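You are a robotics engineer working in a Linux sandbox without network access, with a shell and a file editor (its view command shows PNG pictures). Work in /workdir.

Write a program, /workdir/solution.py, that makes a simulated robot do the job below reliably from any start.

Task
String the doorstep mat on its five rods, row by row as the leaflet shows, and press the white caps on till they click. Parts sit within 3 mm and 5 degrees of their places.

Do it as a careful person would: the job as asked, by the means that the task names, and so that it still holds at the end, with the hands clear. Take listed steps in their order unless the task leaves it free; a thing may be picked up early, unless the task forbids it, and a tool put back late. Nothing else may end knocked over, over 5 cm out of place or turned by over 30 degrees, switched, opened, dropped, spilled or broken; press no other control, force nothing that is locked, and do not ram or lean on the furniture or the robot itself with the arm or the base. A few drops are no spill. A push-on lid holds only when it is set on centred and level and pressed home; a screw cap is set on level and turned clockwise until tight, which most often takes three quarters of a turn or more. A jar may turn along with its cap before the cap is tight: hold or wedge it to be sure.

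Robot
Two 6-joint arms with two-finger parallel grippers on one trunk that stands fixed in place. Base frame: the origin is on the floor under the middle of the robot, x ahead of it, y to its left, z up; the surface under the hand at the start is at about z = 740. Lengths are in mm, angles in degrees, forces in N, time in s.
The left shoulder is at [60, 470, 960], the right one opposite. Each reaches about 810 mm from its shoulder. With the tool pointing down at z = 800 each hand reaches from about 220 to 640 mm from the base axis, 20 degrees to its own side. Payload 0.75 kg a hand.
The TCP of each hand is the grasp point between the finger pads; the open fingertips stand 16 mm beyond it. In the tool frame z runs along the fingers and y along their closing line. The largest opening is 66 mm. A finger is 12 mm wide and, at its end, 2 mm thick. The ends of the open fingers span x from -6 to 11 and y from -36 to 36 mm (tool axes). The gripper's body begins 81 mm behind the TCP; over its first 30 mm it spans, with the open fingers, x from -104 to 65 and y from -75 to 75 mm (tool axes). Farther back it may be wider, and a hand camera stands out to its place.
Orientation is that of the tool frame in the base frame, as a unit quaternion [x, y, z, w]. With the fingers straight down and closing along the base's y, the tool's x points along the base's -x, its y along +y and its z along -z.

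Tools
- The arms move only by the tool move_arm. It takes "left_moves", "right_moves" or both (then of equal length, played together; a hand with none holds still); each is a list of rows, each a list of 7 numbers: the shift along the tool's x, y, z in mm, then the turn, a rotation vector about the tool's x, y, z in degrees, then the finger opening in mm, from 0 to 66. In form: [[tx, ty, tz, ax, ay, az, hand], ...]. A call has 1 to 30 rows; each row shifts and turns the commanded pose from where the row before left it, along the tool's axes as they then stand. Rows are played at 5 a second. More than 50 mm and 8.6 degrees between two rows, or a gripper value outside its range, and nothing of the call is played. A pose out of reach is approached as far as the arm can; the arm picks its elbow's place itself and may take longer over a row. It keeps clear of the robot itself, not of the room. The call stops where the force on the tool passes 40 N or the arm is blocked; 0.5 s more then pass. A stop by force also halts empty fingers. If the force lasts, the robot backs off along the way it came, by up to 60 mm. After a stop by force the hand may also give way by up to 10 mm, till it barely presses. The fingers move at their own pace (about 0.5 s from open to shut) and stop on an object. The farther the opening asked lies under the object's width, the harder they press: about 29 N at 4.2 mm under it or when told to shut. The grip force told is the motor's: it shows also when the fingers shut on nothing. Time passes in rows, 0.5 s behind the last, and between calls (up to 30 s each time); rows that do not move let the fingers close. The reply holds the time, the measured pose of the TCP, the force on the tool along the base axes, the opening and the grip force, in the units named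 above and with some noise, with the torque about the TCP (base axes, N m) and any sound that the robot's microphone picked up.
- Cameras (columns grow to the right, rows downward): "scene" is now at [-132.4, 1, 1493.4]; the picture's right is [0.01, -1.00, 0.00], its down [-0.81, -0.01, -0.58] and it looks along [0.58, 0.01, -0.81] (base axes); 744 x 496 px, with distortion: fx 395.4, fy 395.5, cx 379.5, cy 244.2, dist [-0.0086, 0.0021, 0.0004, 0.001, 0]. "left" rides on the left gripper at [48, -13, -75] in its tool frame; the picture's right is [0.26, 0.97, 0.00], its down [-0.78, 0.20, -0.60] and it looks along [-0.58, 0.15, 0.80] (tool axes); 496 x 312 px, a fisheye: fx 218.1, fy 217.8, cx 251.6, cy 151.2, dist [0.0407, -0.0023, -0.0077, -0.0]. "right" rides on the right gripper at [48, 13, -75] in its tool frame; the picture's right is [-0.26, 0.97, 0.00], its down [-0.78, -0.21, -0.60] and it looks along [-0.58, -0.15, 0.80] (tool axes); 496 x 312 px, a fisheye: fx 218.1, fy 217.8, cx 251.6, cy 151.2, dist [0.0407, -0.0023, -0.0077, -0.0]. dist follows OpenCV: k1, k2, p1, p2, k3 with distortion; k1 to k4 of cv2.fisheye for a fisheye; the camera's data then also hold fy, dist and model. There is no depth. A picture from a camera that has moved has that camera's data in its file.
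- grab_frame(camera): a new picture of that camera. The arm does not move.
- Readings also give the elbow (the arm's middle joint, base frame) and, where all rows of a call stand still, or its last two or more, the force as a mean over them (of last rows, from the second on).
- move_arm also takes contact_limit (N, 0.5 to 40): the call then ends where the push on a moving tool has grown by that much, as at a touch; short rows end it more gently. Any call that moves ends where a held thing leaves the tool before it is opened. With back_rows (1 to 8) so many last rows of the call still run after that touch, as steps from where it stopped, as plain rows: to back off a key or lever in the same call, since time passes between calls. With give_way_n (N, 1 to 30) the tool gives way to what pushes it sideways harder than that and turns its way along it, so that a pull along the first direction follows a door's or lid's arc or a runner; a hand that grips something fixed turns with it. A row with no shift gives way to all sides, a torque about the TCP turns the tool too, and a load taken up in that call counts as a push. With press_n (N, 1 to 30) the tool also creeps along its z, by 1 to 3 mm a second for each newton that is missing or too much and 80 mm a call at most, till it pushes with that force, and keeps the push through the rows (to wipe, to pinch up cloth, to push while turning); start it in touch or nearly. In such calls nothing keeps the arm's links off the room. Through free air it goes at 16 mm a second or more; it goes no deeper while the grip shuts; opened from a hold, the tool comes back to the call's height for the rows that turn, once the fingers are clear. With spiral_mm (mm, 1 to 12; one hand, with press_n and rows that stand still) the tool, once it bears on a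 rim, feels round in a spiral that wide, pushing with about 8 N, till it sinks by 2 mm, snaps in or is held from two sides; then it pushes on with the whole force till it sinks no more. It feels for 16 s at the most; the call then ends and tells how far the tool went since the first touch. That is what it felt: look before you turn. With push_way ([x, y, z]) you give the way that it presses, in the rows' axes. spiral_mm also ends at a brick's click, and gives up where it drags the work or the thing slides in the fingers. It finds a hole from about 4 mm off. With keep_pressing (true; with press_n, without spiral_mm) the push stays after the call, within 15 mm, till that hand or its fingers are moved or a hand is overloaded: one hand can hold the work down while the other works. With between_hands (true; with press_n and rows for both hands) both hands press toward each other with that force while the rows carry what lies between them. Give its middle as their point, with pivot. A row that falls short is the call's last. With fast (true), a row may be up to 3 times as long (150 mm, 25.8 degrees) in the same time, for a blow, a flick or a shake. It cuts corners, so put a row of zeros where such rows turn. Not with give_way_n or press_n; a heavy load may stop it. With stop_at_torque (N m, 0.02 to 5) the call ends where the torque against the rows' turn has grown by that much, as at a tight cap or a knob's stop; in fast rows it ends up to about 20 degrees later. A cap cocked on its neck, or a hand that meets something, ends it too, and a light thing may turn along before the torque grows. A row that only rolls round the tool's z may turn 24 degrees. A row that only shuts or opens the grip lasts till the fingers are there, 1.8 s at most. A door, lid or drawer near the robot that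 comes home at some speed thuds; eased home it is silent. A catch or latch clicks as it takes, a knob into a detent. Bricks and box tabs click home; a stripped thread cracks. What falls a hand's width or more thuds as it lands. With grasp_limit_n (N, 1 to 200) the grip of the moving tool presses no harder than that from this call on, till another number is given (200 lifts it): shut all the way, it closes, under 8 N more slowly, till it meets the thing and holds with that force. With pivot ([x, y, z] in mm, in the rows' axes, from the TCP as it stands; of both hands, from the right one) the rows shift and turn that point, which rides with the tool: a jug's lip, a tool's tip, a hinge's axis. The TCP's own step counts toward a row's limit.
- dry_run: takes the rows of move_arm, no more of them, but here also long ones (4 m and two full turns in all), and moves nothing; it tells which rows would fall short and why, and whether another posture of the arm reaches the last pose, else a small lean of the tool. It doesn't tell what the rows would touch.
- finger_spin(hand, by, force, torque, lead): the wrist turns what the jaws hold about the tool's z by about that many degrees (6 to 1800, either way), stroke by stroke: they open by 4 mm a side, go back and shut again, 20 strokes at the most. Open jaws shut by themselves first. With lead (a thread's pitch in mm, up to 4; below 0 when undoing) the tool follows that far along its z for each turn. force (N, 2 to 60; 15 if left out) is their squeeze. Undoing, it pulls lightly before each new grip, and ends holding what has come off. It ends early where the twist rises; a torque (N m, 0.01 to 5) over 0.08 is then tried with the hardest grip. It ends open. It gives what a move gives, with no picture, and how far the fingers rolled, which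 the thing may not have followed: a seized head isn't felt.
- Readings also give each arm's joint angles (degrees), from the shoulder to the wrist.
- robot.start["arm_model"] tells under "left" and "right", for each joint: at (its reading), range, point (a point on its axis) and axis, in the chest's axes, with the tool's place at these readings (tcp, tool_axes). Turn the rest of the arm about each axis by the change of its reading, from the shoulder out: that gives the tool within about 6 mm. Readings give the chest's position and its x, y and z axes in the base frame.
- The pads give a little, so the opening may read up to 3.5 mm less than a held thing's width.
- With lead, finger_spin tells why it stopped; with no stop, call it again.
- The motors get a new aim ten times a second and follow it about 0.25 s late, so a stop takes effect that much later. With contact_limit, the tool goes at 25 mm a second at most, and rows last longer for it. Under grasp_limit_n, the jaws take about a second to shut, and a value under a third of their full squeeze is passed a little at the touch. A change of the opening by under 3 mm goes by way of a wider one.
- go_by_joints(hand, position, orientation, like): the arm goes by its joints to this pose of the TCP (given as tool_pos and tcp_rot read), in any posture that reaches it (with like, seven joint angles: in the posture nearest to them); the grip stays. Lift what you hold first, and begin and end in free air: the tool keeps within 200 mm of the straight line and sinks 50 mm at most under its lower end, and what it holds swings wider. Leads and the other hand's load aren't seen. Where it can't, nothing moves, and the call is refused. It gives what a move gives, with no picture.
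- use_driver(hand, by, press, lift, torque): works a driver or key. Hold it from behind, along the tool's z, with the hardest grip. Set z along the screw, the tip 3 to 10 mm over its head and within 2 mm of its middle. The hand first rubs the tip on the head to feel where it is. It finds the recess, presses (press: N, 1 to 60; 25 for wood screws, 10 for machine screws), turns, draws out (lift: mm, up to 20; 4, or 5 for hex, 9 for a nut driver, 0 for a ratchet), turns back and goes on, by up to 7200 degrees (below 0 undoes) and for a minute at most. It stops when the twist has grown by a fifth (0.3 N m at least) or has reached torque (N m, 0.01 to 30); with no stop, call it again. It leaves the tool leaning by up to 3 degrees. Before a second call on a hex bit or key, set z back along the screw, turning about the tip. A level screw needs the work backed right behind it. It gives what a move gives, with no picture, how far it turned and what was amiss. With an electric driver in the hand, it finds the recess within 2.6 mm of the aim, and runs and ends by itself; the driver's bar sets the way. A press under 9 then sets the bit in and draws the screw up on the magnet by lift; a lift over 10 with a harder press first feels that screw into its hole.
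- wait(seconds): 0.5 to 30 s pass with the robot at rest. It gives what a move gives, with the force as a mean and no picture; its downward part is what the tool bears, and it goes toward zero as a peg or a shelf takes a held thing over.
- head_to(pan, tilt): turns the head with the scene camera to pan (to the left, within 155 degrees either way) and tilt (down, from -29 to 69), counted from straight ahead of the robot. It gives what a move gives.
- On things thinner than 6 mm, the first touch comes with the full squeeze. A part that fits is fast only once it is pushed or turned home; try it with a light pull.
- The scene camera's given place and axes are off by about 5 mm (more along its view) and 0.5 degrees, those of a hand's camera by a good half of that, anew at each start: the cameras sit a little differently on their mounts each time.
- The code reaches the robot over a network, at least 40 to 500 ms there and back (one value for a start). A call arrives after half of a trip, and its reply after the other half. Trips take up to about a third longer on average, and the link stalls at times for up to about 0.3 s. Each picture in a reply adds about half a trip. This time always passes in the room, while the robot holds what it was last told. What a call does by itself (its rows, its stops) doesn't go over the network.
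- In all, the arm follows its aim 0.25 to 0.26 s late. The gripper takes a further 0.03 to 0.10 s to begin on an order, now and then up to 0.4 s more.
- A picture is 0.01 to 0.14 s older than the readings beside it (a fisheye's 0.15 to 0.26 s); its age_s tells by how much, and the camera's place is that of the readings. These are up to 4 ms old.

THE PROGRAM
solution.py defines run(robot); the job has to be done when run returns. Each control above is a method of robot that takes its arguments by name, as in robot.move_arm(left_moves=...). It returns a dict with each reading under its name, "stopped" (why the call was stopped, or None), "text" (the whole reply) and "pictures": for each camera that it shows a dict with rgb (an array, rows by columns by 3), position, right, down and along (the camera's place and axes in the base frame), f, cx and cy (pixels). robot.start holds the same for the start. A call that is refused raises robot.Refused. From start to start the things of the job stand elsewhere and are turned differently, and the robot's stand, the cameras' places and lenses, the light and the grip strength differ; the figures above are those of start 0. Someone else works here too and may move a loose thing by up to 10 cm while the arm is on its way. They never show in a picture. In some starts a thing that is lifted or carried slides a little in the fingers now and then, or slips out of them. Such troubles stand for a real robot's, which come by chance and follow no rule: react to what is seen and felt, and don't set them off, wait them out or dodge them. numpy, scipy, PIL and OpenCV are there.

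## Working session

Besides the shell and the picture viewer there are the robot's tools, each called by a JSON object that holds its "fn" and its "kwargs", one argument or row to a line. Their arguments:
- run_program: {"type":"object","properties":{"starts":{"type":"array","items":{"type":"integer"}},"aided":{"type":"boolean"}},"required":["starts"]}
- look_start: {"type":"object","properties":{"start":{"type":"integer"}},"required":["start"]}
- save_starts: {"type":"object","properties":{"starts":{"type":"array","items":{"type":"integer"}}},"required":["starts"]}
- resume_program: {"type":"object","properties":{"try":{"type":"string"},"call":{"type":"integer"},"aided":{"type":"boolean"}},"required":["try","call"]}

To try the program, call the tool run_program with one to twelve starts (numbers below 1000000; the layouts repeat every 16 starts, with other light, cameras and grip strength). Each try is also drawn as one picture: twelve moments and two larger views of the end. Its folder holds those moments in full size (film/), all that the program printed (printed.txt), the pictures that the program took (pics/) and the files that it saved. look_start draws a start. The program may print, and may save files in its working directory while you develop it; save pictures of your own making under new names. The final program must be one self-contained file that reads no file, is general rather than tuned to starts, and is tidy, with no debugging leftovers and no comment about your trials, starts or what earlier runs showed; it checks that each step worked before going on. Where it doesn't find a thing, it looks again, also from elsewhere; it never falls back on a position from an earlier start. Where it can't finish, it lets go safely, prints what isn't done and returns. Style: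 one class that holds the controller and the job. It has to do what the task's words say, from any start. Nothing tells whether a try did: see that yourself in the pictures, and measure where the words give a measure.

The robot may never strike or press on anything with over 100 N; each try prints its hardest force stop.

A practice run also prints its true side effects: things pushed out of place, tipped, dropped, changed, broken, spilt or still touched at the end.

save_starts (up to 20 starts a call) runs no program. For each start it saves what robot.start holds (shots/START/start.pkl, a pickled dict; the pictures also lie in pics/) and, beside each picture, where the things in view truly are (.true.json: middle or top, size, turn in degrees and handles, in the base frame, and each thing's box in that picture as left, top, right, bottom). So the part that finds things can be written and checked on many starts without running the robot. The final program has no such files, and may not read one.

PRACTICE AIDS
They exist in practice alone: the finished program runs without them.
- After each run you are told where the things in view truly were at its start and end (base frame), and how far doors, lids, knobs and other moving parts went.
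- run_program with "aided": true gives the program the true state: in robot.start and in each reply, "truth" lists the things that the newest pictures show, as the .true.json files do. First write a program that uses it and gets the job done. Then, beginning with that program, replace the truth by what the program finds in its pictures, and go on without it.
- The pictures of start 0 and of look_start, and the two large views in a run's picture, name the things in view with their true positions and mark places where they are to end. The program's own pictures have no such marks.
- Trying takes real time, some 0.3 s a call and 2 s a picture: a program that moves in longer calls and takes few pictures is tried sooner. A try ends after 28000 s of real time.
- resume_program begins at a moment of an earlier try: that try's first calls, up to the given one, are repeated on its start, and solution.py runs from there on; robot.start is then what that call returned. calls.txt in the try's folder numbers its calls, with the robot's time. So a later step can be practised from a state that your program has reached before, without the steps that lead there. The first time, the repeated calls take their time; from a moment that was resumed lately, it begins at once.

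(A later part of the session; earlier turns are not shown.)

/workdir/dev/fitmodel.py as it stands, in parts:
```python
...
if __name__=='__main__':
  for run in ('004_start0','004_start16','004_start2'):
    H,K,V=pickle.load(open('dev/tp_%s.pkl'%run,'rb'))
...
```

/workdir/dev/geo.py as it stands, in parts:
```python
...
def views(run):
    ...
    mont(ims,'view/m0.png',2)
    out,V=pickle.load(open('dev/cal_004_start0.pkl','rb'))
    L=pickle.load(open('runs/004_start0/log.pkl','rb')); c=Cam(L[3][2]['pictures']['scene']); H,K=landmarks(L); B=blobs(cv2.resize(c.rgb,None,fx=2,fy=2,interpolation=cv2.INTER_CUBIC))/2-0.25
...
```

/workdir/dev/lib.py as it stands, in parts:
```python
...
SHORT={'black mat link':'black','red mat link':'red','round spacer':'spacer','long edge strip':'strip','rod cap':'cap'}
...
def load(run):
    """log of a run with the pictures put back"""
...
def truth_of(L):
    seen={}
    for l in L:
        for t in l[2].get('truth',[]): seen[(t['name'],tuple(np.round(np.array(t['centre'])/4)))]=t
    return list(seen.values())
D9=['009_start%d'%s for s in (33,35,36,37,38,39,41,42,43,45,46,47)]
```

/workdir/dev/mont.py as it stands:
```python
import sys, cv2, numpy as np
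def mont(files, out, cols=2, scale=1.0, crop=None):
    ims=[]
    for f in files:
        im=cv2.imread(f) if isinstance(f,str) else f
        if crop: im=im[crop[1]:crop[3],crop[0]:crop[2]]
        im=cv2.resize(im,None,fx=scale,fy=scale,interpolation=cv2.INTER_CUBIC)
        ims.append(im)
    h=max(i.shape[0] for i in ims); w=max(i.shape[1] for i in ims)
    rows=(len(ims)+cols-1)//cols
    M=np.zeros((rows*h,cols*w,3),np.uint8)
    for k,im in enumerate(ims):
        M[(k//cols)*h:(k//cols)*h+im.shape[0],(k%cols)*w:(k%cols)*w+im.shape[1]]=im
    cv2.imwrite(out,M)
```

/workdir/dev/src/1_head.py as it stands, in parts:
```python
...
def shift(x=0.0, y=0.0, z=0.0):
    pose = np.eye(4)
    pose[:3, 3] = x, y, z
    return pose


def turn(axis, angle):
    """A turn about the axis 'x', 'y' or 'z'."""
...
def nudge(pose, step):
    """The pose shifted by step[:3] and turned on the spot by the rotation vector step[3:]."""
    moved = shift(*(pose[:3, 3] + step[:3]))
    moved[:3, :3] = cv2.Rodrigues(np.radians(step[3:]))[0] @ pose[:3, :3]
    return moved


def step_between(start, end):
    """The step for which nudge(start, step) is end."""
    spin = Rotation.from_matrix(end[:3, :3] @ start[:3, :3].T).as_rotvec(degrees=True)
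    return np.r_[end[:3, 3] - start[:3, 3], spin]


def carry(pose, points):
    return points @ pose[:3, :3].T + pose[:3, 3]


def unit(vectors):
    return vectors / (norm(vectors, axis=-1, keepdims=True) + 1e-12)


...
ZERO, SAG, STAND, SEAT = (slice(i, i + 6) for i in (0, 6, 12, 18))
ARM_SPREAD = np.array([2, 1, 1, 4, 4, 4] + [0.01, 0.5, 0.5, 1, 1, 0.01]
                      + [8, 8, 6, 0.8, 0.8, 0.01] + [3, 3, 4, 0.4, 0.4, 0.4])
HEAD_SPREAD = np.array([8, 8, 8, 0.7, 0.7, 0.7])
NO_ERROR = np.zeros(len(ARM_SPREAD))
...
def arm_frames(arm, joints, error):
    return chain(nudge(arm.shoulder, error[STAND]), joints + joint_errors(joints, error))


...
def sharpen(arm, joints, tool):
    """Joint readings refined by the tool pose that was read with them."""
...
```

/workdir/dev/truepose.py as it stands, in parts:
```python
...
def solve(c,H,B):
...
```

View /workdir/view/m0.png

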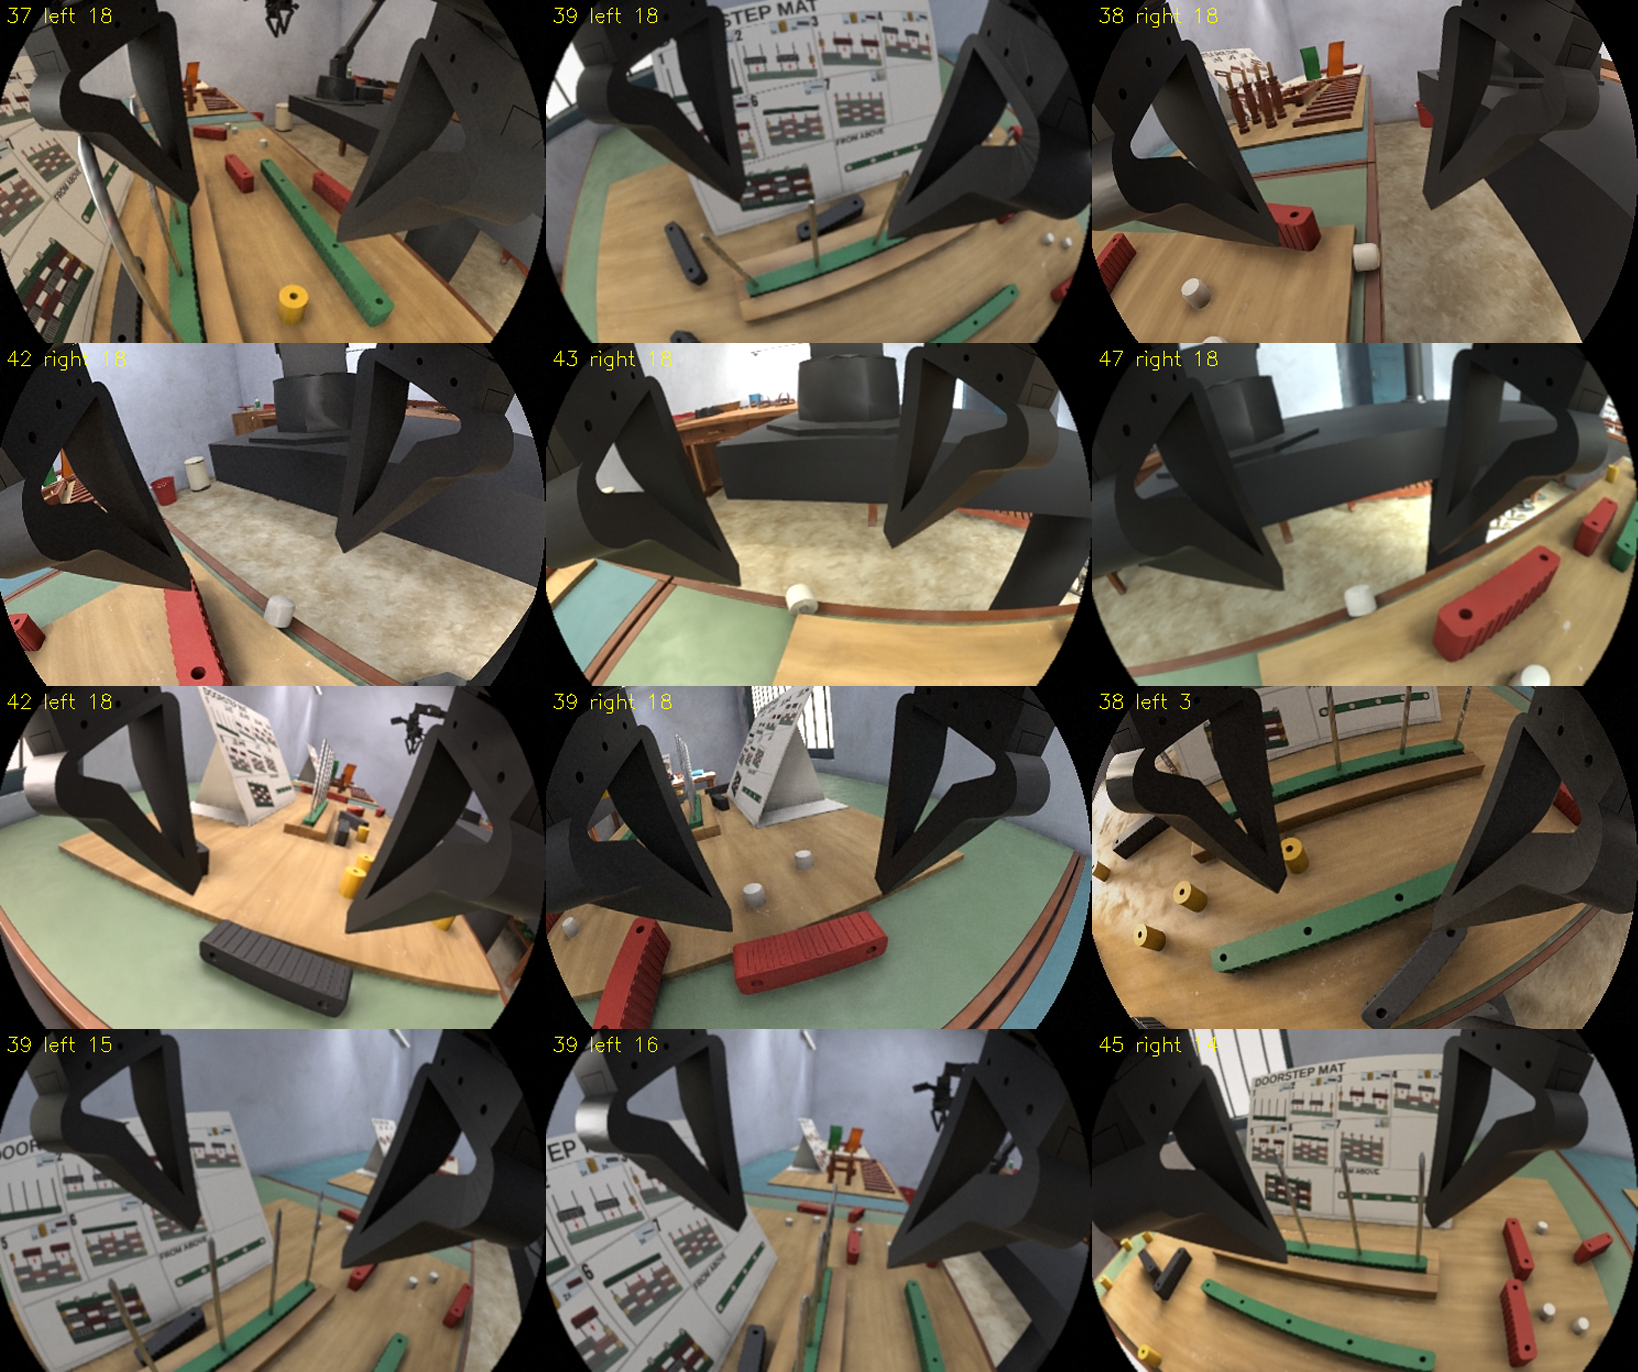

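```bash
cd /workdir; cat > dev/src/2_shapes.py <<'E'

# ---------------------------------------------------------------- shapes

def solid(corners):
    """A convex body: its corners and its bounding planes."""
    corners = np.array(corners, float)
    hull = ConvexHull(corners)
    return Record(corners=corners[hull.vertices], planes=np.unique(hull.equations.round(5), axis=0))


def box(xs, ys, zs):
    return list(product(xs, ys, zs))


def ring(length, width, radius, z):
    """A level rectangle with round corners, or a circle."""
    quarters = []
    for quarter, (x, y) in enumerate([(1, 1), (-1, 1), (-1, -1), (1, -1)]):
        angles = np.radians(90 * quarter + np.linspace(0, 90, 7))
        quarters.append(np.c_[x * (length / 2 - radius) + radius * np.cos(angles),
                              y * (width / 2 - radius) + radius * np.sin(angles), np.full(7, z)])
    return np.vstack(quarters)


def part_shape(colour, rings, holes):
    """A part given by its rings from top to bottom, with holes along its x axis."""
    shape = solid(np.vstack(rings))
    shape.colour, shape.holes, shape.ends = colour, holes, (rings[0], rings[-1])
    shape.length, shape.width, shape.height = np.ptp(shape.corners, axis=0)
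    shape.round = shape.length < 30
    return shape


def bar_shape(colour, length, height, holes):
    levels = [(height / 2, 22), (height / 2 - 2, 23.2), (2 - height / 2, 23.2), (-height / 2, 22)]
    return part_shape(colour, [ring(length, width, 6, z) for z, width in levels], holes)


ROD_PLACES = [160, 80, 0, -80, -160]
HOLE = 7.3
SHAPES = {
    'black link': bar_shape('black', 106, 30, [-40, 40]),
    'red link': bar_shape('red', 106, 30, [-40, 40]),
    'edge strip': bar_shape('green', 346, 22, ROD_PLACES),
    'spacer': part_shape('yellow', [ring(24, 24, 12, z) for z in (15, -15)], [0]),
    'cap': part_shape('white', [ring(2 * r, 2 * r, r, z) for z, r in [(9, 8.6), (5, 10), (-5, 10), (-9, 9)]], [0]),
}

# The jig's frame lies in the middle of the top of the mat edge that carries the rods, x along them.
BOARD_TOP, TABLE_TOP, JIG_TOP = 749.0, 740.0, 779.0
ROD_LENGTH, ROD_RADIUS = 155.0, 3.0
JIG = Record(rim=ring(346, 22, 6, 0))


def fingers(opening):
    """The two fingers in the tool frame."""
    sections = [(17, (-6, 11), 3), (-30, (-22, 22), 23), (-58, (-32, 26), 28), (-80, (-32, 26), 28)]
    return [solid([corner for z, xs, thick in sections
                   for corner in box(xs, (side * opening / 2, side * (opening / 2 + thick)), [z])])
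            for side in (1, -1)]


def screened(body, eye, points, margin):
    """Which points the body, grown by the margin, hides from the eye."""
    outside = body.planes[:, :3] @ eye + body.planes[:, 3] - margin
    rate = (points - eye) @ body.planes[:, :3].T + 1e-9
    crossing = -outside / rate
    enters = np.where(rate < 0, crossing, 0).max(-1, initial=0)
    leaves = np.where(rate > 0, crossing, 1).min(-1, initial=1)
    return enters < leaves

E
cat > dev/src/3_vision.py <<'E'

# ---------------------------------------------------------------- cameras

def camera_pose(picture):
    pose = shift(*picture['position'])
    axes = np.transpose([picture['right'], picture['down'], picture['along']])
    pose[:3, :3] = Rotation.from_matrix(axes).as_matrix()
    return pose


def make_view(picture, owner):
    """A picture with what is needed to measure in it; its owner is an arm or the head."""
    view = Record(owner=owner, told=camera_pose(picture), rgb=np.asarray(picture['rgb']),
                  focal=np.array([picture['f'], picture.get('fy', picture['f'])]),
                  centre=np.array([picture['cx'], picture['cy']]),
                  lens=picture.get('dist', np.zeros(5)), fisheye=picture.get('model') == 'fisheye')
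    view.smooth = cv2.GaussianBlur(view.rgb.astype(np.float32), (0, 0), 0.7)
    view.on_hand = owner.name != 'scene'
    if view.on_hand:
        view.joints = sharpen(owner, owner.joints, view.told @ inv(owner.mount))
        view.fingers = fingers(owner.width)
    place_view(view)
    return view


def true_camera(view, error):
    if not view.on_hand:
        return nudge(view.told, error)
    return arm_frames(view.owner, view.joints, error)[-1] @ nudge(view.owner.mount, error[SEAT])


def place_view(view):
    """Brings the view's pose up to date with what is known of its owner's errors."""
    view.pose = true_camera(view, view.owner.error)
    view.eye = view.pose[:3, 3]
    if view.on_hand:
        view.tool = arm_frames(view.owner, view.joints, view.owner.error)[-1]


def project(view, points):
    local = (points - view.eye) @ view.pose[:3, :3]
    k = view.lens
    if view.fisheye:
        angle = np.arctan2(norm(local[..., :2], axis=-1, keepdims=True), local[..., 2:])
        flat = unit(local[..., :2]) * angle * np.polyval([*k[3::-1], 1], np.minimum(angle ** 2, 2))
    else:
        flat = np.clip(local[..., :2] / np.maximum(local[..., 2:], 1), -2, 2)
        square = (flat ** 2).sum(-1, keepdims=True)
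        skew = np.array([k[3], k[2]])
        flat = flat * (np.polyval([k[4], k[1], k[0], 1], square) + 2 * (flat @ skew)[..., None]) + square * skew
    return flat * view.focal + view.centre


def visible(view, points, margin=1.0):
    """Which points lie in the picture and not behind the camera's own fingers."""
    pixels = project(view, points)
    size = np.array(view.rgb.shape[1::-1])
    seen = np.all((pixels > 3) & (pixels < size - 4), axis=-1)
    if view.on_hand:
        seen &= norm(pixels - view.centre, axis=-1) < 0.47 * size[0]
        to_tool = inv(view.tool)
        for finger in view.fingers:
            seen[seen] = ~screened(finger, carry(to_tool, view.eye), carry(to_tool, points[seen]), margin)
    return seen


def sample(image, pixels):
    """The image's values at a two-dimensional array of pixels."""
    return cv2.remap(image, pixels.astype(np.float32), None, cv2.INTER_LINEAR, borderMode=cv2.BORDER_REPLICATE)


# ---------------------------------------------------------------- measuring poses by their edges

def loop_samples(loop, eye, count):
    """Points on a closed line, evenly spread as seen from the eye, and the line's directions there."""
    legs = np.roll(loop, -1, axis=0) - loop
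    sights = unit(loop - eye)
    run = np.r_[0, np.cumsum(norm(np.roll(sights, -1, axis=0) - sights, axis=1))]
    at = np.interp((np.arange(count) + 0.5) * run[-1] / count, run, np.arange(len(run)))
    leg = at.astype(int)
    return loop[leg] + legs[leg] * (at - leg)[:, None], unit(legs[leg])


def model_edges(shape, eye):
    """Points and directions of the edges that a part or the jig shows to the eye, in its own frame."""
    if shape is JIG:
        edges = [loop_samples(JIG.rim, eye, 100)]
        for place, side in product(ROD_PLACES, (-1, 1)):
            if norm(eye - [place, 0, ROD_LENGTH]) < 250:
                flank = place * X + side * ROD_RADIUS * unit(np.cross(Z, eye - place * X))
                heights = np.arange(10, ROD_LENGTH - 14, 6)
                edges.append((flank + np.outer(heights, Z), np.tile(Z, (len(heights), 1))))
    else:
        ahead = unit(-eye)
        across = unit(np.cross(ahead, [0.3, 0.5, 0.8]))
        rays = (shape.corners - eye) @ np.transpose([across, np.cross(ahead, across), ahead])
        flat = 1000 * rays[:, :2] / np.maximum(rays[:, 2:], 1)
        outline = shape.corners[cv2.convexHull(flat.astype(np.float32), returnPoints=False)[:, 0]]
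        count = 24 + int(shape.length / 4)
        edges = [loop_samples(outline, eye, count)]
        for rim in shape.ends:
            level = rim[0, 2]
            if eye[2] / level > 1:
                edges.append(loop_samples(rim, eye, count))
                if shape.colour != 'white' or level < 0:
                    edges += [loop_samples(ring(HOLE, HOLE, HOLE / 2, level) + place * X, eye, 16)
                              for place in shape.holes]
    return (np.vstack(column) for column in zip(*edges))


def match_edges(view, shape, pose, radius):
    """Seeks each of the model's edges within so many pixels.

    Gives the normal equations for the step that brings the pose onto the edges found, and how
    clearly each was found close by, from 0 to 1.
    """
    points, directions = model_edges(shape, carry(inv(pose), view.eye))
    points, directions = carry(pose, points), directions @ pose[:3, :3].T
    seen = visible(view, points)
    if seen.sum() < 12:
        return Record(matrix=np.zeros((6, 6)), vector=np.zeros(6), found=np.zeros(0))
    points, directions = points[seen], directions[seen]
    pixels = project(view, points)
    motion = (project(view, points[:, None] + 0.1 * np.eye(3)) - pixels[:, None]) / 0.1
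    along = unit(np.einsum('ni,nij->nj', directions, motion))
    normal = along @ [[0, 1], [-1, 0]]

    offsets = np.arange(-radius - 1, radius + 1.1, 0.5)
    grid = pixels[:, None] + offsets[:, None] * normal[:, None]
    profile = sum(sample(view.smooth, grid + side * along[:, None]) for side in (-1, 0, 1)) / 3
    contrast = norm(profile[:, 2:] - profile[:, :-2], axis=2) / (profile.mean((1, 2))[:, None] + 30)
    before, middle, after = contrast[:, :-2], contrast[:, 1:-1], contrast[:, 2:]
    peaks = middle * ((middle >= before) & (middle > after))
    best = np.arange(len(points)), np.argmax(np.sqrt(peaks) * np.exp(-(offsets[2:-2] / radius) ** 2), axis=1)
    vertex = (after - before)[best] / np.maximum((2 * middle - before - after)[best], 1e-6)
    miss = offsets[2:-2][best[1]] + 0.25 * np.clip(vertex, -1, 1)
    clear = peaks[best] ** 2 / (peaks[best] ** 2 + 0.06 ** 2)

    slope = np.einsum('nij,nj->ni', motion, normal)
    scatter = 0.4 ** 2 + (0.25 * norm(slope, axis=1)) ** 2
    weight = clear / (1 + miss ** 2 / (scatter + (radius / 2.5) ** 2)) ** 2 / (4 * scatter)
    rows = np.c_[slope, np.radians(np.cross(points - pose[:3, 3], slope))]
    return Record(matrix=rows.T @ (rows * weight[:, None]), vector=rows.T @ (weight * miss),
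                  found=clear * np.exp(-miss ** 2 / (4 * scatter)), dbg=(points, pixels, normal, miss, weight, slope))


def firmness(spread, frame=np.eye(4)):
    """How firmly a pose is known (its inverse covariance), from its spread along a frame's axes."""
    axes = np.kron(np.eye(2), frame[:3, :3])
    return axes @ np.diag(1 / np.square(spread)) @ axes.T


def fit_pose(views, shape, expected, firm, start=None, radii=(8, 6, 4, 3, 2, 2, 2)):
    """Lets a pose settle on the edges in the views, held to the expected one as firmly as given."""
    pose = expected if start is None else start
    for radius in radii:
        matches = [match_edges(view, shape, pose, radius if view.on_hand else min(radius, 3)) for view in views]
        pull = sum(match.vector for match in matches) + firm @ step_between(pose, expected)
        pose = nudge(pose, np.linalg.solve(sum(match.matrix for match in matches) + firm, pull))
    return Record(pose=pose, scores=[match.found.sum() / (len(match.found) + 4) for match in matches])


def adjust(views, things, radii):
    """Fits the errors of arms and head and the poses of the things to all views at once."""
    owners = list({view.owner.name: view.owner for view in views}.values())
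    ends = np.cumsum([len(owner.error) for owner in owners] + [6] * len(things))
    spans = np.split(np.arange(ends[-1]), ends[:-1])
    for radius in radii:
        matrix, vector = np.zeros((ends[-1], ends[-1])), np.zeros(ends[-1])
        for owner, span in zip(owners, spans):
            matrix[span, span], vector[span] = 1 / owner.spread ** 2, -owner.error / owner.spread ** 2
            for view in [view for view in views if view.owner is owner]:
                effect = np.transpose([step_between(view.pose, true_camera(view, owner.error + 0.01 * change)) / 0.01
                                       for change in np.eye(len(span))])
                for thing, own in zip(things, spans[len(owners):]):
                    lever = thing.pose[:3, 3] - view.eye
                    if view.on_hand and norm(lever) > 420:
                        continue
                    match = match_edges(view, thing.shape, thing.pose, radius if view.on_hand else min(radius, 3))
                    swing = np.radians(np.cross(effect[3:].T, lever)).T
                    link = np.c_[-np.vstack([effect[:3] + swing, effect[3:]]), np.eye(6)]
                    both = np.r_[span, own]
                    matrix[np.ix_(both, both)] += link.T @ match.matrix @ link
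                    vector[both] += link.T @ match.vector
        for thing, own in zip(things, spans[len(owners):]):
            matrix[np.ix_(own, own)] += thing.firm
            vector[own] += thing.firm @ step_between(thing.pose, thing.expected)
        step = np.linalg.solve(matrix, vector)
        for owner, span in zip(owners, spans):
            owner.error = owner.error + step[span]
        for thing, own in zip(things, spans[len(owners):]):
            thing.pose = nudge(thing.pose, step[own])
        for view in views:
            place_view(view)

E
cat >> dev/lib.py <<'E'
KIND={'black mat link':'black link','red mat link':'red link','round spacer':'spacer','long edge strip':'edge strip','rod cap':'cap'}
def tool_of(r,n): T=shift(*r[n+'_tool_pos']); T[:3,:3]=Rotation.from_quat(r[n+'_tcp_rot']).as_matrix(); return T
def views_of(L):
    O={n:Record(name=n,side=g,shoulder=shift(60,470*g,960),signs=np.array([-g,1,1,-g,1,-g]),error=NO_ERROR,spread=ARM_SPREAD) for n,g in (('left',1),('right',-1))}
    for n,a in O.items(): a.mount=inv(tool_of(L[0][2],n))@camera_pose(L[0][2]['pictures'][n])
    arms=list(O.values()); O['scene']=Record(name='scene',error=np.zeros(6),spread=HEAD_SPREAD); V=[]
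    for i,l in enumerate(L):
        r=l[2]
        if 'left_tool_pos' in r:
            for a in arms: a.joints=sharpen(a,np.delete(r[a.name+'_joint angles'],2)*a.signs,tool_of(r,a.name)); a.width=r[a.name+'_grip_width']
        if l[0]=='grab_frame': c=l[1]['camera']; V.append(make_view(r['pictures'][c],O[c])); V[-1].call=i
    return O,V
def true_parts(L):
    P=[]
    for t in truth_of(L):
        if t['name'] in KIND:
            k=KIND[t['name']]; T=shift(*t['centre'])@turn('z',t['yaw'])@turn('x',90*(t['tilt']>60))
            P.append(Record(kind=k,shape=SHAPES[k],pose=T,tilt=t['tilt']))
    return P
def draw(v,things,s=2,crop=None):
    im=cv2.resize(v.rgb[...,::-1],None,fx=s,fy=s,interpolation=cv2.INTER_CUBIC)
    for t in things:
        p,_=model_edges(t.shape,carry(inv(t.pose),v.eye)); p=carry(t.pose,p); uv=(project(v,p[visible(v,p)])+.5)*s-.5
        for u in uv: cv2.circle(im,tuple(np.int32(u*16)),12,(255,255,0),-1,cv2.LINE_AA,4)
    if crop is not None: im=cv2.getRectSubPix(im,crop[1],tuple(map(float,(project(v,crop[0])*s).round())))
    return im[::-1,::-1].copy() if v.on_hand else im
E
cat > dev/t.py <<'E'
from lib import *
import time
plot=np.full((700,1400,3),255,np.uint8); col={'black':(0,0,0),'red':(0,0,255),'green':(0,160,0),'yellow':(0,200,230),'white':(255,0,255),'wood':(40,90,150),'cover':(200,200,0)}
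for r in D9+['004_start0','004_start16','004_start2']:
    L=load(r); O,V=views_of(L); v=V[0]; P=[p for p in true_parts(L) if not p.tilt]
    for p in P: p.expected=p.pose; p.firm=firmness([.3,.3,.1,.1,.1,.3])
    best=None
    for a in np.arange(-1,1.1,.25):
      for b in np.arange(-1,1.1,.25):
        v.owner.error=np.r_[0,0,0,v.told[:3,:3]@[a,b,0]]; place_view(v); s=sum(match_edges(v,p.shape,p.pose,2).found.sum() for p in P)
        if best is None or s>best[0]: best=(s,v.owner.error)
    v.owner.error=best[1]; place_view(v); adjust([v],P,[3,3,3,2,2,2,2,2])
    print(r,v.owner.error,np.mean([match_edges(v,p.shape,p.pose,2).found.mean() for p in P]).round(2))
    lg=np.log(v.smooth+4); g=np.stack(np.meshgrid(np.arange(330,500,25.),np.arange(-250,400,40.),[749.]),-1)[:,:,0]
    W=sample(lg,project(v,g)).reshape(-1,3); w=np.median(W,0); S=[('wood',W)]
    S.append(('cover',sample(lg,project(v,np.array([[[x,y,740.] for x in range(330,800,90) for y in (-560,545)]])))[0]))
    for p in P:
        pts=np.array([[x*p.shape.length*.25,0,z*p.shape.height*.25] for x in (-1,1) for z in (-1,1)]); S.append((p.shape.colour,sample(lg,project(v,carry(p.pose,pts))[None])[0]))
    for c,A in S:
        for a in A-w:
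            cv2.circle(plot,(int(280+(a[0]-a[1])*250),int(400-(a[1]-a[2])*250)),2,col[c],-1)
            cv2.circle(plot,(int(1050+(a[0]-a[2])*220),int(250-a.mean()*200)),2,col[c],-1)
for k in np.arange(-2,2.1,.5):
    for x0,sx,y0,sy in ((280,250,400,250),(1050,220,250,200)):
        cv2.putText(plot,'|%g'%k,(int(x0+k*sx),690 if x0<500 else 670),0,.4,0); cv2.putText(plot,'_%g'%k,(0 if x0<500 else 710,int(y0-k*sy)),0,.4,0)
cv2.imwrite('../view/m0.png',plot)
E
cd dev; time python t.py
```

```text
009_start33 [ 2.18  2.06 -0.02 -0.59  0.31  0.03] 0.82
009_start35 [ 1.88 -4.   -1.45 -0.41 -0.26 -0.05] 0.82
009_start36 [ 2.24 -4.5  -7.02 -0.33 -0.56 -0.52] 0.81
009_start37 [ 4.62 -2.87 -6.51 -0.13  0.13 -0.03] 0.8
009_start38 [-5.32 -3.62  6.57  0.01 -0.14 -0.02] 0.8
009_start39 [ 1.65  2.04 -2.89  0.11 -0.08  0.17] 0.81
009_start41 [11.5  -4.23 -2.22 -0.48 -0.04 -0.04] 0.8
009_start42 [-3.21  2.82  2.24  0.4   0.17 -0.26] 0.85
009_start43 [ 1.64  1.47 -8.32 -0.06  0.25 -0.03] 0.79
009_start45 [-0.09  2.74 -7.99 -0.13 -0.03 -0.42] 0.75
009_start46 [ 3.16 -3.92 -0.33 -0.03  0.26 -0.35] 0.76
009_start47 [-0.69  4.   -0.7   0.14  0.1  -0.38] 0.84
004_start0 [ 1.43 -1.61  5.71 -0.26 -0.16  0.17] 0.82
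004_start16 [-4.32  1.34  2.88 -0.12  0.54 -0.07] 0.82
004_start2 [-2.34 -1.44  2.49  0.11 -0.03 -0.35] 0.86
real	0m22.721s
user	0m22.120s
sys	0m0.464s
```

View /workdir/view/m0.png

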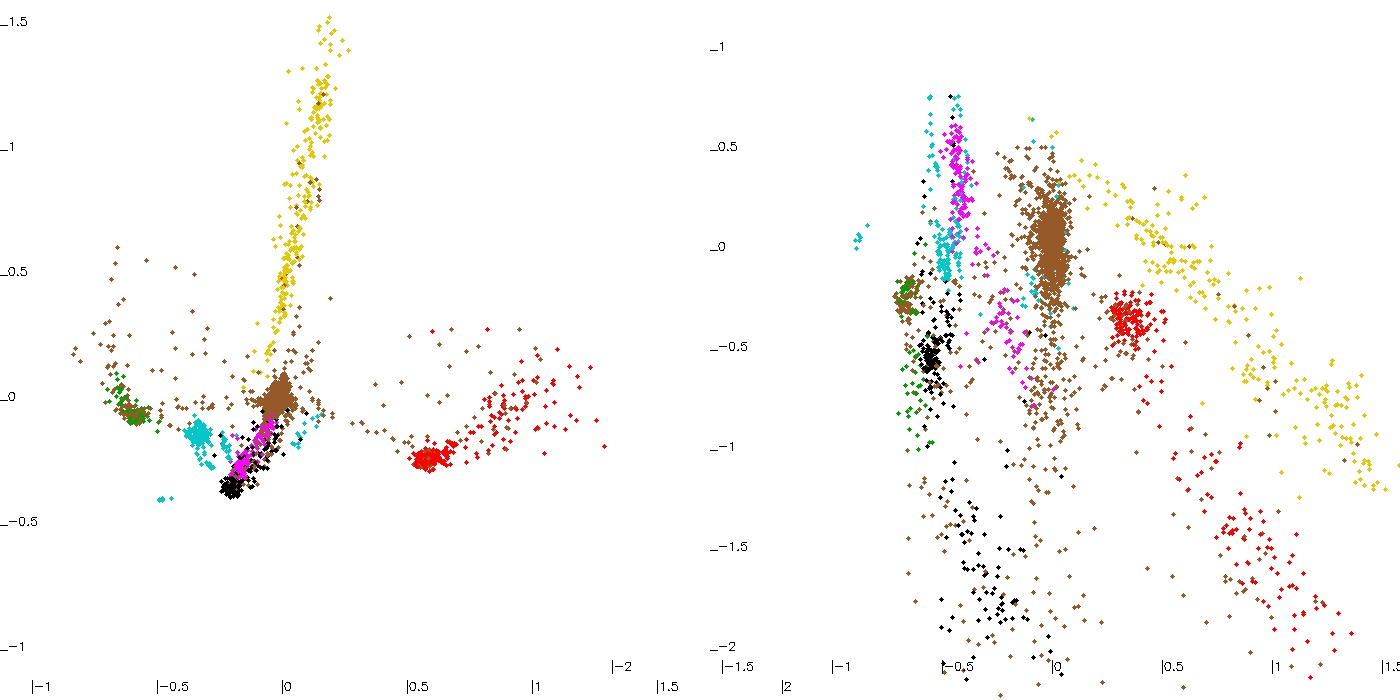

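```bash
cd /workdir; python - <<'E'
s=open('dev/src/2_shapes.py').read()
s=s.replace('''JIG = Record(rim=ring(346, 22, 6, 0))
''','''JIG = Record(rim=ring(346, 22, 6, 0))
BOARD = np.array([[-463, -298], [463, 260]])
TABLE = np.array([[-600, -330], [600, 282]])
RAILS = solid(box((-189, 189), (-38, 38), (-30, -11)))
LEAFLET = solid(box((-212, 212), (-101, -367), [-30]) + box((-212, 212), [-234], [241]))


def inset(area, jig, points):
    """How far the points lie inside an area of the jig's frame."""
    local = carry(inv(jig), points)[..., :2]
    return np.minimum(local - area[0], area[1] - local).min(-1)


def ground_level(jig, points):
    return np.where(inset(BOARD, jig, points) > 0, BOARD_TOP, TABLE_TOP)


def rested(shape, pose, jig):
    """The pose raised or lowered till the part rests on what is under its middle."""
    return shift(z=ground_level(jig, pose[:3, 3]) - carry(pose, shape.corners)[:, 2].min()) @ pose
''')
open('dev/src/2_shapes.py','w').write(s)
E
cat > dev/src/4_find.py <<'E'

# ---------------------------------------------------------------- finding parts by their colours

CELL = 2.5
PLAN_LEVEL = 763.0


def ramp(values, zero, one):
    return np.clip((values - zero) / (one - zero), 0, 1)


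def level_grid(xs, ys, z):
    return np.stack(np.meshgrid(xs, ys, [z]), axis=-1)[:, :, 0].astype(float)


def wood_tint(views, points):
    """The logarithm of the colour that a camera gives to these points of the wooden board."""
    colours = [sample(view.smooth, project(view, points))[visible(view, points, 5)] for view in views]
    logs = np.log(np.vstack(colours) + 4)
    return np.median(logs - logs.mean(1, keepdims=True), axis=0)


def colour_maps(image, tint, window):
    """How well each pixel fits each colour; dark and light are judged within a window."""
    red, green, blue = np.moveaxis(np.log(image + 4) - tint, -1, 0)
    light = (red + green + blue) / 3
    light = light - cv2.medianBlur((light * 44).astype(np.uint8), window) / 44
    warm, lime = red - green, green - blue
    grey = ramp(lime, -0.08, -0.2) * ramp(warm, 0.1, 0) * ramp(warm, -0.45, -0.35)
    return {'red': ramp(warm - np.maximum(lime, 0) / 2, 0.25, 0.45),
            'yellow': ramp(lime, 0.12, 0.3) * ramp(abs(warm - lime / 10), 0.3, 0.2) * ramp(light + 2 * lime, 0, 0.3),
            'green': ramp(warm, -0.4, -0.5),
            'black': np.maximum(grey * ramp(light, -0.05, -0.3), ramp(light, -0.7, -1.2) * ramp(abs(warm), 0.45, 0.3)),
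            'white': grey * ramp(light, 0, 0.2),
            'grey': grey}


def stencil(shape, yaw):
    """Weights that reward a part's colour on its footprint and punish it all around."""
    half = int((shape.length / 2 + 26) / CELL)
    cells = np.arange(-half, half + 1) * CELL
    local = carry(turn('z', -yaw), level_grid(cells, cells, 0))[..., :2]
    local[..., 0] = np.maximum(abs(local[..., 0]) - (shape.length - shape.width) / 2, 0)
    beyond = norm(local, axis=-1) - shape.width / 2
    inner, outer = ramp(beyond, 1, -5), ramp(abs(beyond - 16), 9, 3)
    return (inner / inner.sum() - outer / outer.sum()).astype(np.float32)


def colour_peaks(plan, grid, shape, count):
    """The likeliest upright poses of a part in a plan view of its colour, with their scores."""
    yaws = [0] if shape.round else np.arange(0, 180, 1000 / shape.length)
    scores = np.array([cv2.filter2D(plan.astype(np.float32), -1, stencil(shape, yaw),
                                    borderType=cv2.BORDER_CONSTANT) for yaw in yaws])
    best = scores.max(0)
    peaks = np.argwhere((best == ndimage.maximum_filter(best, 9)) & (best > 0.2))
    peaks = sorted(map(tuple, peaks), key=lambda peak: -best[peak])[:count]
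    return [(best[peak], shift(*grid[peak]) @ turn('z', yaws[scores[:, peak[0], peak[1]].argmax()]))
            for peak in peaks]


def find_jig(view):
    """The jig's pose: of the green bars in the view, the one with the leaflet standing behind it."""
    grid = level_grid(np.arange(300, 900, CELL), np.arange(-600, 600, CELL), JIG_TOP - 4)
    plan = colour_maps(sample(view.smooth, project(view, grid)), view.owner.tint, 41)['green']
    grey = colour_maps(view.smooth, view.owner.tint, 41)['grey'].astype(np.float32)
    paper = level_grid(np.arange(-200, 201, 10), [-108], -16)
    best = Record(score=0.3, pose=None)
    for score, pose in colour_peaks(plan * visible(view, grid), grid, SHAPES['edge strip'], 6):
        pose = shift(z=4) @ pose
        on_paper, before_paper = (sample(grey, project(view, carry(pose, paper + ahead * Y))).mean() for ahead in (0, 45))
        if score * (on_paper - before_paper / 2) > best.score:
            best = Record(score=score * (on_paper - before_paper / 2), pose=pose)
    return None if best.pose is None else fit_pose([view], JIG, best.pose, firmness([5, 5, 0.1, 0.1, 0.1, 3])).pose


def spine(part):
    """Points along the middle of a part."""
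    half = (part.shape.length - part.shape.width) / 2
    return carry(part.pose, np.outer(np.linspace(-half, half, 1 + int(half / 4)), X))


def gap(part, other):
    """The clear distance between two parts, seen from above."""
    apart = norm(spine(part)[:, None, :2] - spine(other)[:, :2], axis=-1).min()
    return apart - (part.shape.width + other.shape.width) / 2


def find_parts(view, jig, kinds, mat_height):
    """The loose parts of these kinds that a view shows, the surest first; some may overlap."""
    corners = carry(jig, np.array(box(*TABLE.T, [0])))
    grid = level_grid(*(np.arange(corners[:, i].min() - 20, corners[:, i].max(), CELL) for i in (0, 1)), PLAN_LEVEL)
    plans = colour_maps(sample(view.smooth, project(view, grid)), view.owner.tint, 41)
    clear = visible(view, grid, 3) & (unit(view.eye - grid)[..., 2] > 0.5)
    for body in (LEAFLET, solid(box((-176, 176), (-14, 14), (-16, mat_height + 2)))):
        clear &= ~screened(body, carry(inv(jig), view.eye), carry(inv(jig), grid), 2)
    found = []
    for kind in kinds:
        shape = SHAPES[kind]
        border = -10 if shape.colour in ('white', 'yellow') else 8
        for score, pose in colour_peaks(plans[shape.colour] * clear * (inset(TABLE, jig, grid) > border), grid, shape, 12):
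            expected = rested(shape, pose, jig)
            firm = firmness([6, 6, 0.5, 1, 1, 8])
            fits = [fit_pose([view], shape, expected, firm, expected @ shift(x, y), (8, 5, 3, 2, 2, 2))
                    for x, y in [(0, 0), (4, 0), (-4, 0), (0, 4), (0, -4)]]
            fit = max(fits, key=lambda fit: fit.scores[0])
            found.append(Record(kind=kind, shape=shape, pose=fit.pose, score=score * fit.scores[0] ** 2, dbg=(score, fit.scores[0])))
    return sorted(found, key=lambda part: -part.score)


def rough_errors(arm, views, parts):
    """The arm's errors, roughly: those that put the parts on their own colours in all its views."""
    free = np.r_[np.arange(6), 12, 13, 14]
    tests = []
    for view in views:
        maps = colour_maps(view.smooth, arm.tint, 99)
        for colour in ('red', 'yellow', 'green', 'black'):
            points = np.vstack([spine(part)[::3] for part in parts if part.shape.colour == colour] + [view.eye + Z])
            points = points[visible(view, points, 8) & (norm(points - view.eye, axis=1) < 450)]
            if len(points):
                plan = maps[colour].astype(np.float32)
                plan = cv2.GaussianBlur(plan, (0, 0), 5) - cv2.GaussianBlur(plan, (0, 0), 20)
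                pixels, motion = project(view, points), []
                for change in np.eye(len(arm.error))[free]:
                    moved = Record(**vars(view))
                    moved.pose = true_camera(view, arm.error + change)
                    moved.eye = moved.pose[:3, 3]
                    motion.append(project(moved, points) - pixels)
                tests.append((plan * (3 if colour == 'yellow' else 1), pixels, np.array(motion)))
    random = np.random.default_rng(0)
    guesses = random.normal(size=(20000, len(free))) * arm.spread[free]
    for _ in range(12):
        scores = sum(sample(plan, pixels + np.tensordot(guesses, motion, 1)).sum(1) for plan, pixels, motion in tests)
        scores -= 0.1 * ((guesses / arm.spread[free]) ** 2).sum(1)
        best = guesses[np.argsort(-scores)[:100]]
        guesses = random.choice(best, 3000) + random.multivariate_normal(np.zeros(len(free)), np.cov(best.T) / 2, 3000)
    error = arm.error.copy()
    error[free] += best.mean(0)
    return error

E
cat > dev/t.py <<'E'
from lib import *
import time
N={'black link':4,'red link':4,'spacer':4,'edge strip':1,'cap':5}
for r in D9+['004_start0','004_start16','004_start2']:
    L=load(r); O,V=views_of(L); v=V[0]; T=true_parts(L); t=time.time()
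    v.owner.tint=wood_tint([v],level_grid(np.arange(320,640,10),np.arange(-300,300,10),BOARD_TOP))
    jig=find_jig(v); F=find_parts(v,jig,SHAPES,0); P=[]
    for f in F:
        if all(gap(f,p)>-8 for p in P): P.append(f)
    o=[]
    for k,n in N.items():
        K=[p for p in P if p.kind==k]; e=[min([norm(p.pose[:2,3]-u.pose[:2,3]) for p in K[:n]]+[999]) for u in T if u.kind==k]
        o.append('%s e%.0f last %.2f(%.2f) next %.2f(%.2f)'%(k[:2],max(e),K[:n][-1].score,K[:n][-1].dbg[1],*((K[n].score,K[n].dbg[1]) if len(K)>n else (0,0)))+(' SHORT' if len(K)<n else ''))
    print(r[9:],jig[:2,3].round(),np.degrees(np.arctan2(jig[1,0],jig[0,0])).round(1),'%.1fs'%(time.time()-t),' | '.join(o).replace('0.','.').replace(' next .00(.00)',''))
E
cd dev; time python t.py
```

```text
33 [561. -12.] 89.3 2.0s bl e166 last .07(.39) next .06(.31) | re e8 last .30(.57) | sp e14 last .16(.47) | ed e8 last .68(.84) | ca e6 last .46(.72) next .11(.43)
35 [550.  -6.] 89.6 1.9s bl e12 last .47(.74) next .06(.50) | re e16 last .40(.66) | sp e11 last .57(.80) | ed e11 last .76(.87) | ca e15 last .47(.73) next .20(.55)
36 [597.  48.] 90.1 1.9s bl e143 last .10(.43) next .09(.34) | re e18 last .58(.77) | sp e21 last .57(.77) | ed e16 last .76(.88) | ca e18 last .50(.73) next .13(.41)
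37 [560. -13.] 89.9 1.9s bl e17 last .16(.49) next .03(.36) | re e7 last .58(.78) | sp e12 last .57(.79) | ed e5 last .65(.81) | ca e2 last .50(.73) next .10(.38)
38 [552. 182.] 89.9 1.8s bl e11 last .07(.42) next .04(.35) | re e7 last .50(.73) | sp e5 last .41(.68) | ed e3 last .60(.82) | ca e7 last .44(.67) next .08(.33)
39 [556.  78.] 89.9 1.8s bl e10 last .10(.35) next .04(.38) | re e13 last .16(.39) | sp e4 last .56(.81) | ed e5 last .66(.82) | ca e7 last .49(.72) next .23(.56)
41 [546.  44.] 89.6 2.0s bl e15 last .43(.66) next .04(.34) | re e17 last .11(.33) | sp e17 last .50(.74) | ed e15 last .75(.87) | ca e18 last .50(.74) next .15(.46)
42 [561. -22.] 90.8 1.9s bl e34 last .07(.31) next .06(.44) | re e25 last .33(.68) | sp e7 last .58(.77) | ed e8 last .78(.89) | ca e11 last .26(.52) next .11(.40)
43 [568. -18.] 90.0 1.8s bl e26 last .44(.71) next .06(.37) | re e16 last .50(.75) | sp e16 last .46(.72) | ed e10 last .62(.79) | ca e12 last .46(.69) next .15(.49)
45 [563. -14.] 90.5 1.9s bl e17 last .22(.53) next .04(.33) | re e16 last .34(.59) | sp e17 last .09(.41) | ed e7 last .64(.80) | ca e8 last .55(.75) next .17(.49)
46 [509.  -9.] 90.4 2.0s bl e10 last .35(.65) next .05(.44) | re e9 last .40(.64) | sp e11 last .37(.65) | ed e7 last .65(.82) | ca e7 last .53(.75) next .12(.44)
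47 [560. -18.] 90.4 1.9s bl e2 last .51(.76) next .06(.39) | re e7 last .58(.79) | sp e3 last .57(.81) | ed e4 last .77(.89) | ca e7 last .28(.54) next .15(.47)
0 [545. -11.] 89.7 1.9s bl e11 last .32(.60) next .01(.23) | re e16 last .54(.77) | sp e9 last .54(.77) | ed e9 last .74(.86) | ca e17 last .47(.70) next .12(.38)
16 [571. -16.] 90.1 2.0s bl e16 last .45(.74) next .13(.51) | re e16 last .55(.78) | sp e17 last .17(.45) | ed e14 last .75(.87) | ca e13 last .50(.75) next .18(.51)
2 [555. -12.] 90.5 2.0s bl e6 last .54(.82) next .08(.39) | re e6 last .69(.83) | sp e5 last .57(.79) | ed e3 last .81(.90) | ca e6 last .50(.73) next .12(.40)
real	0m33.788s
user	0m33.533s
sys	0m0.423s
```

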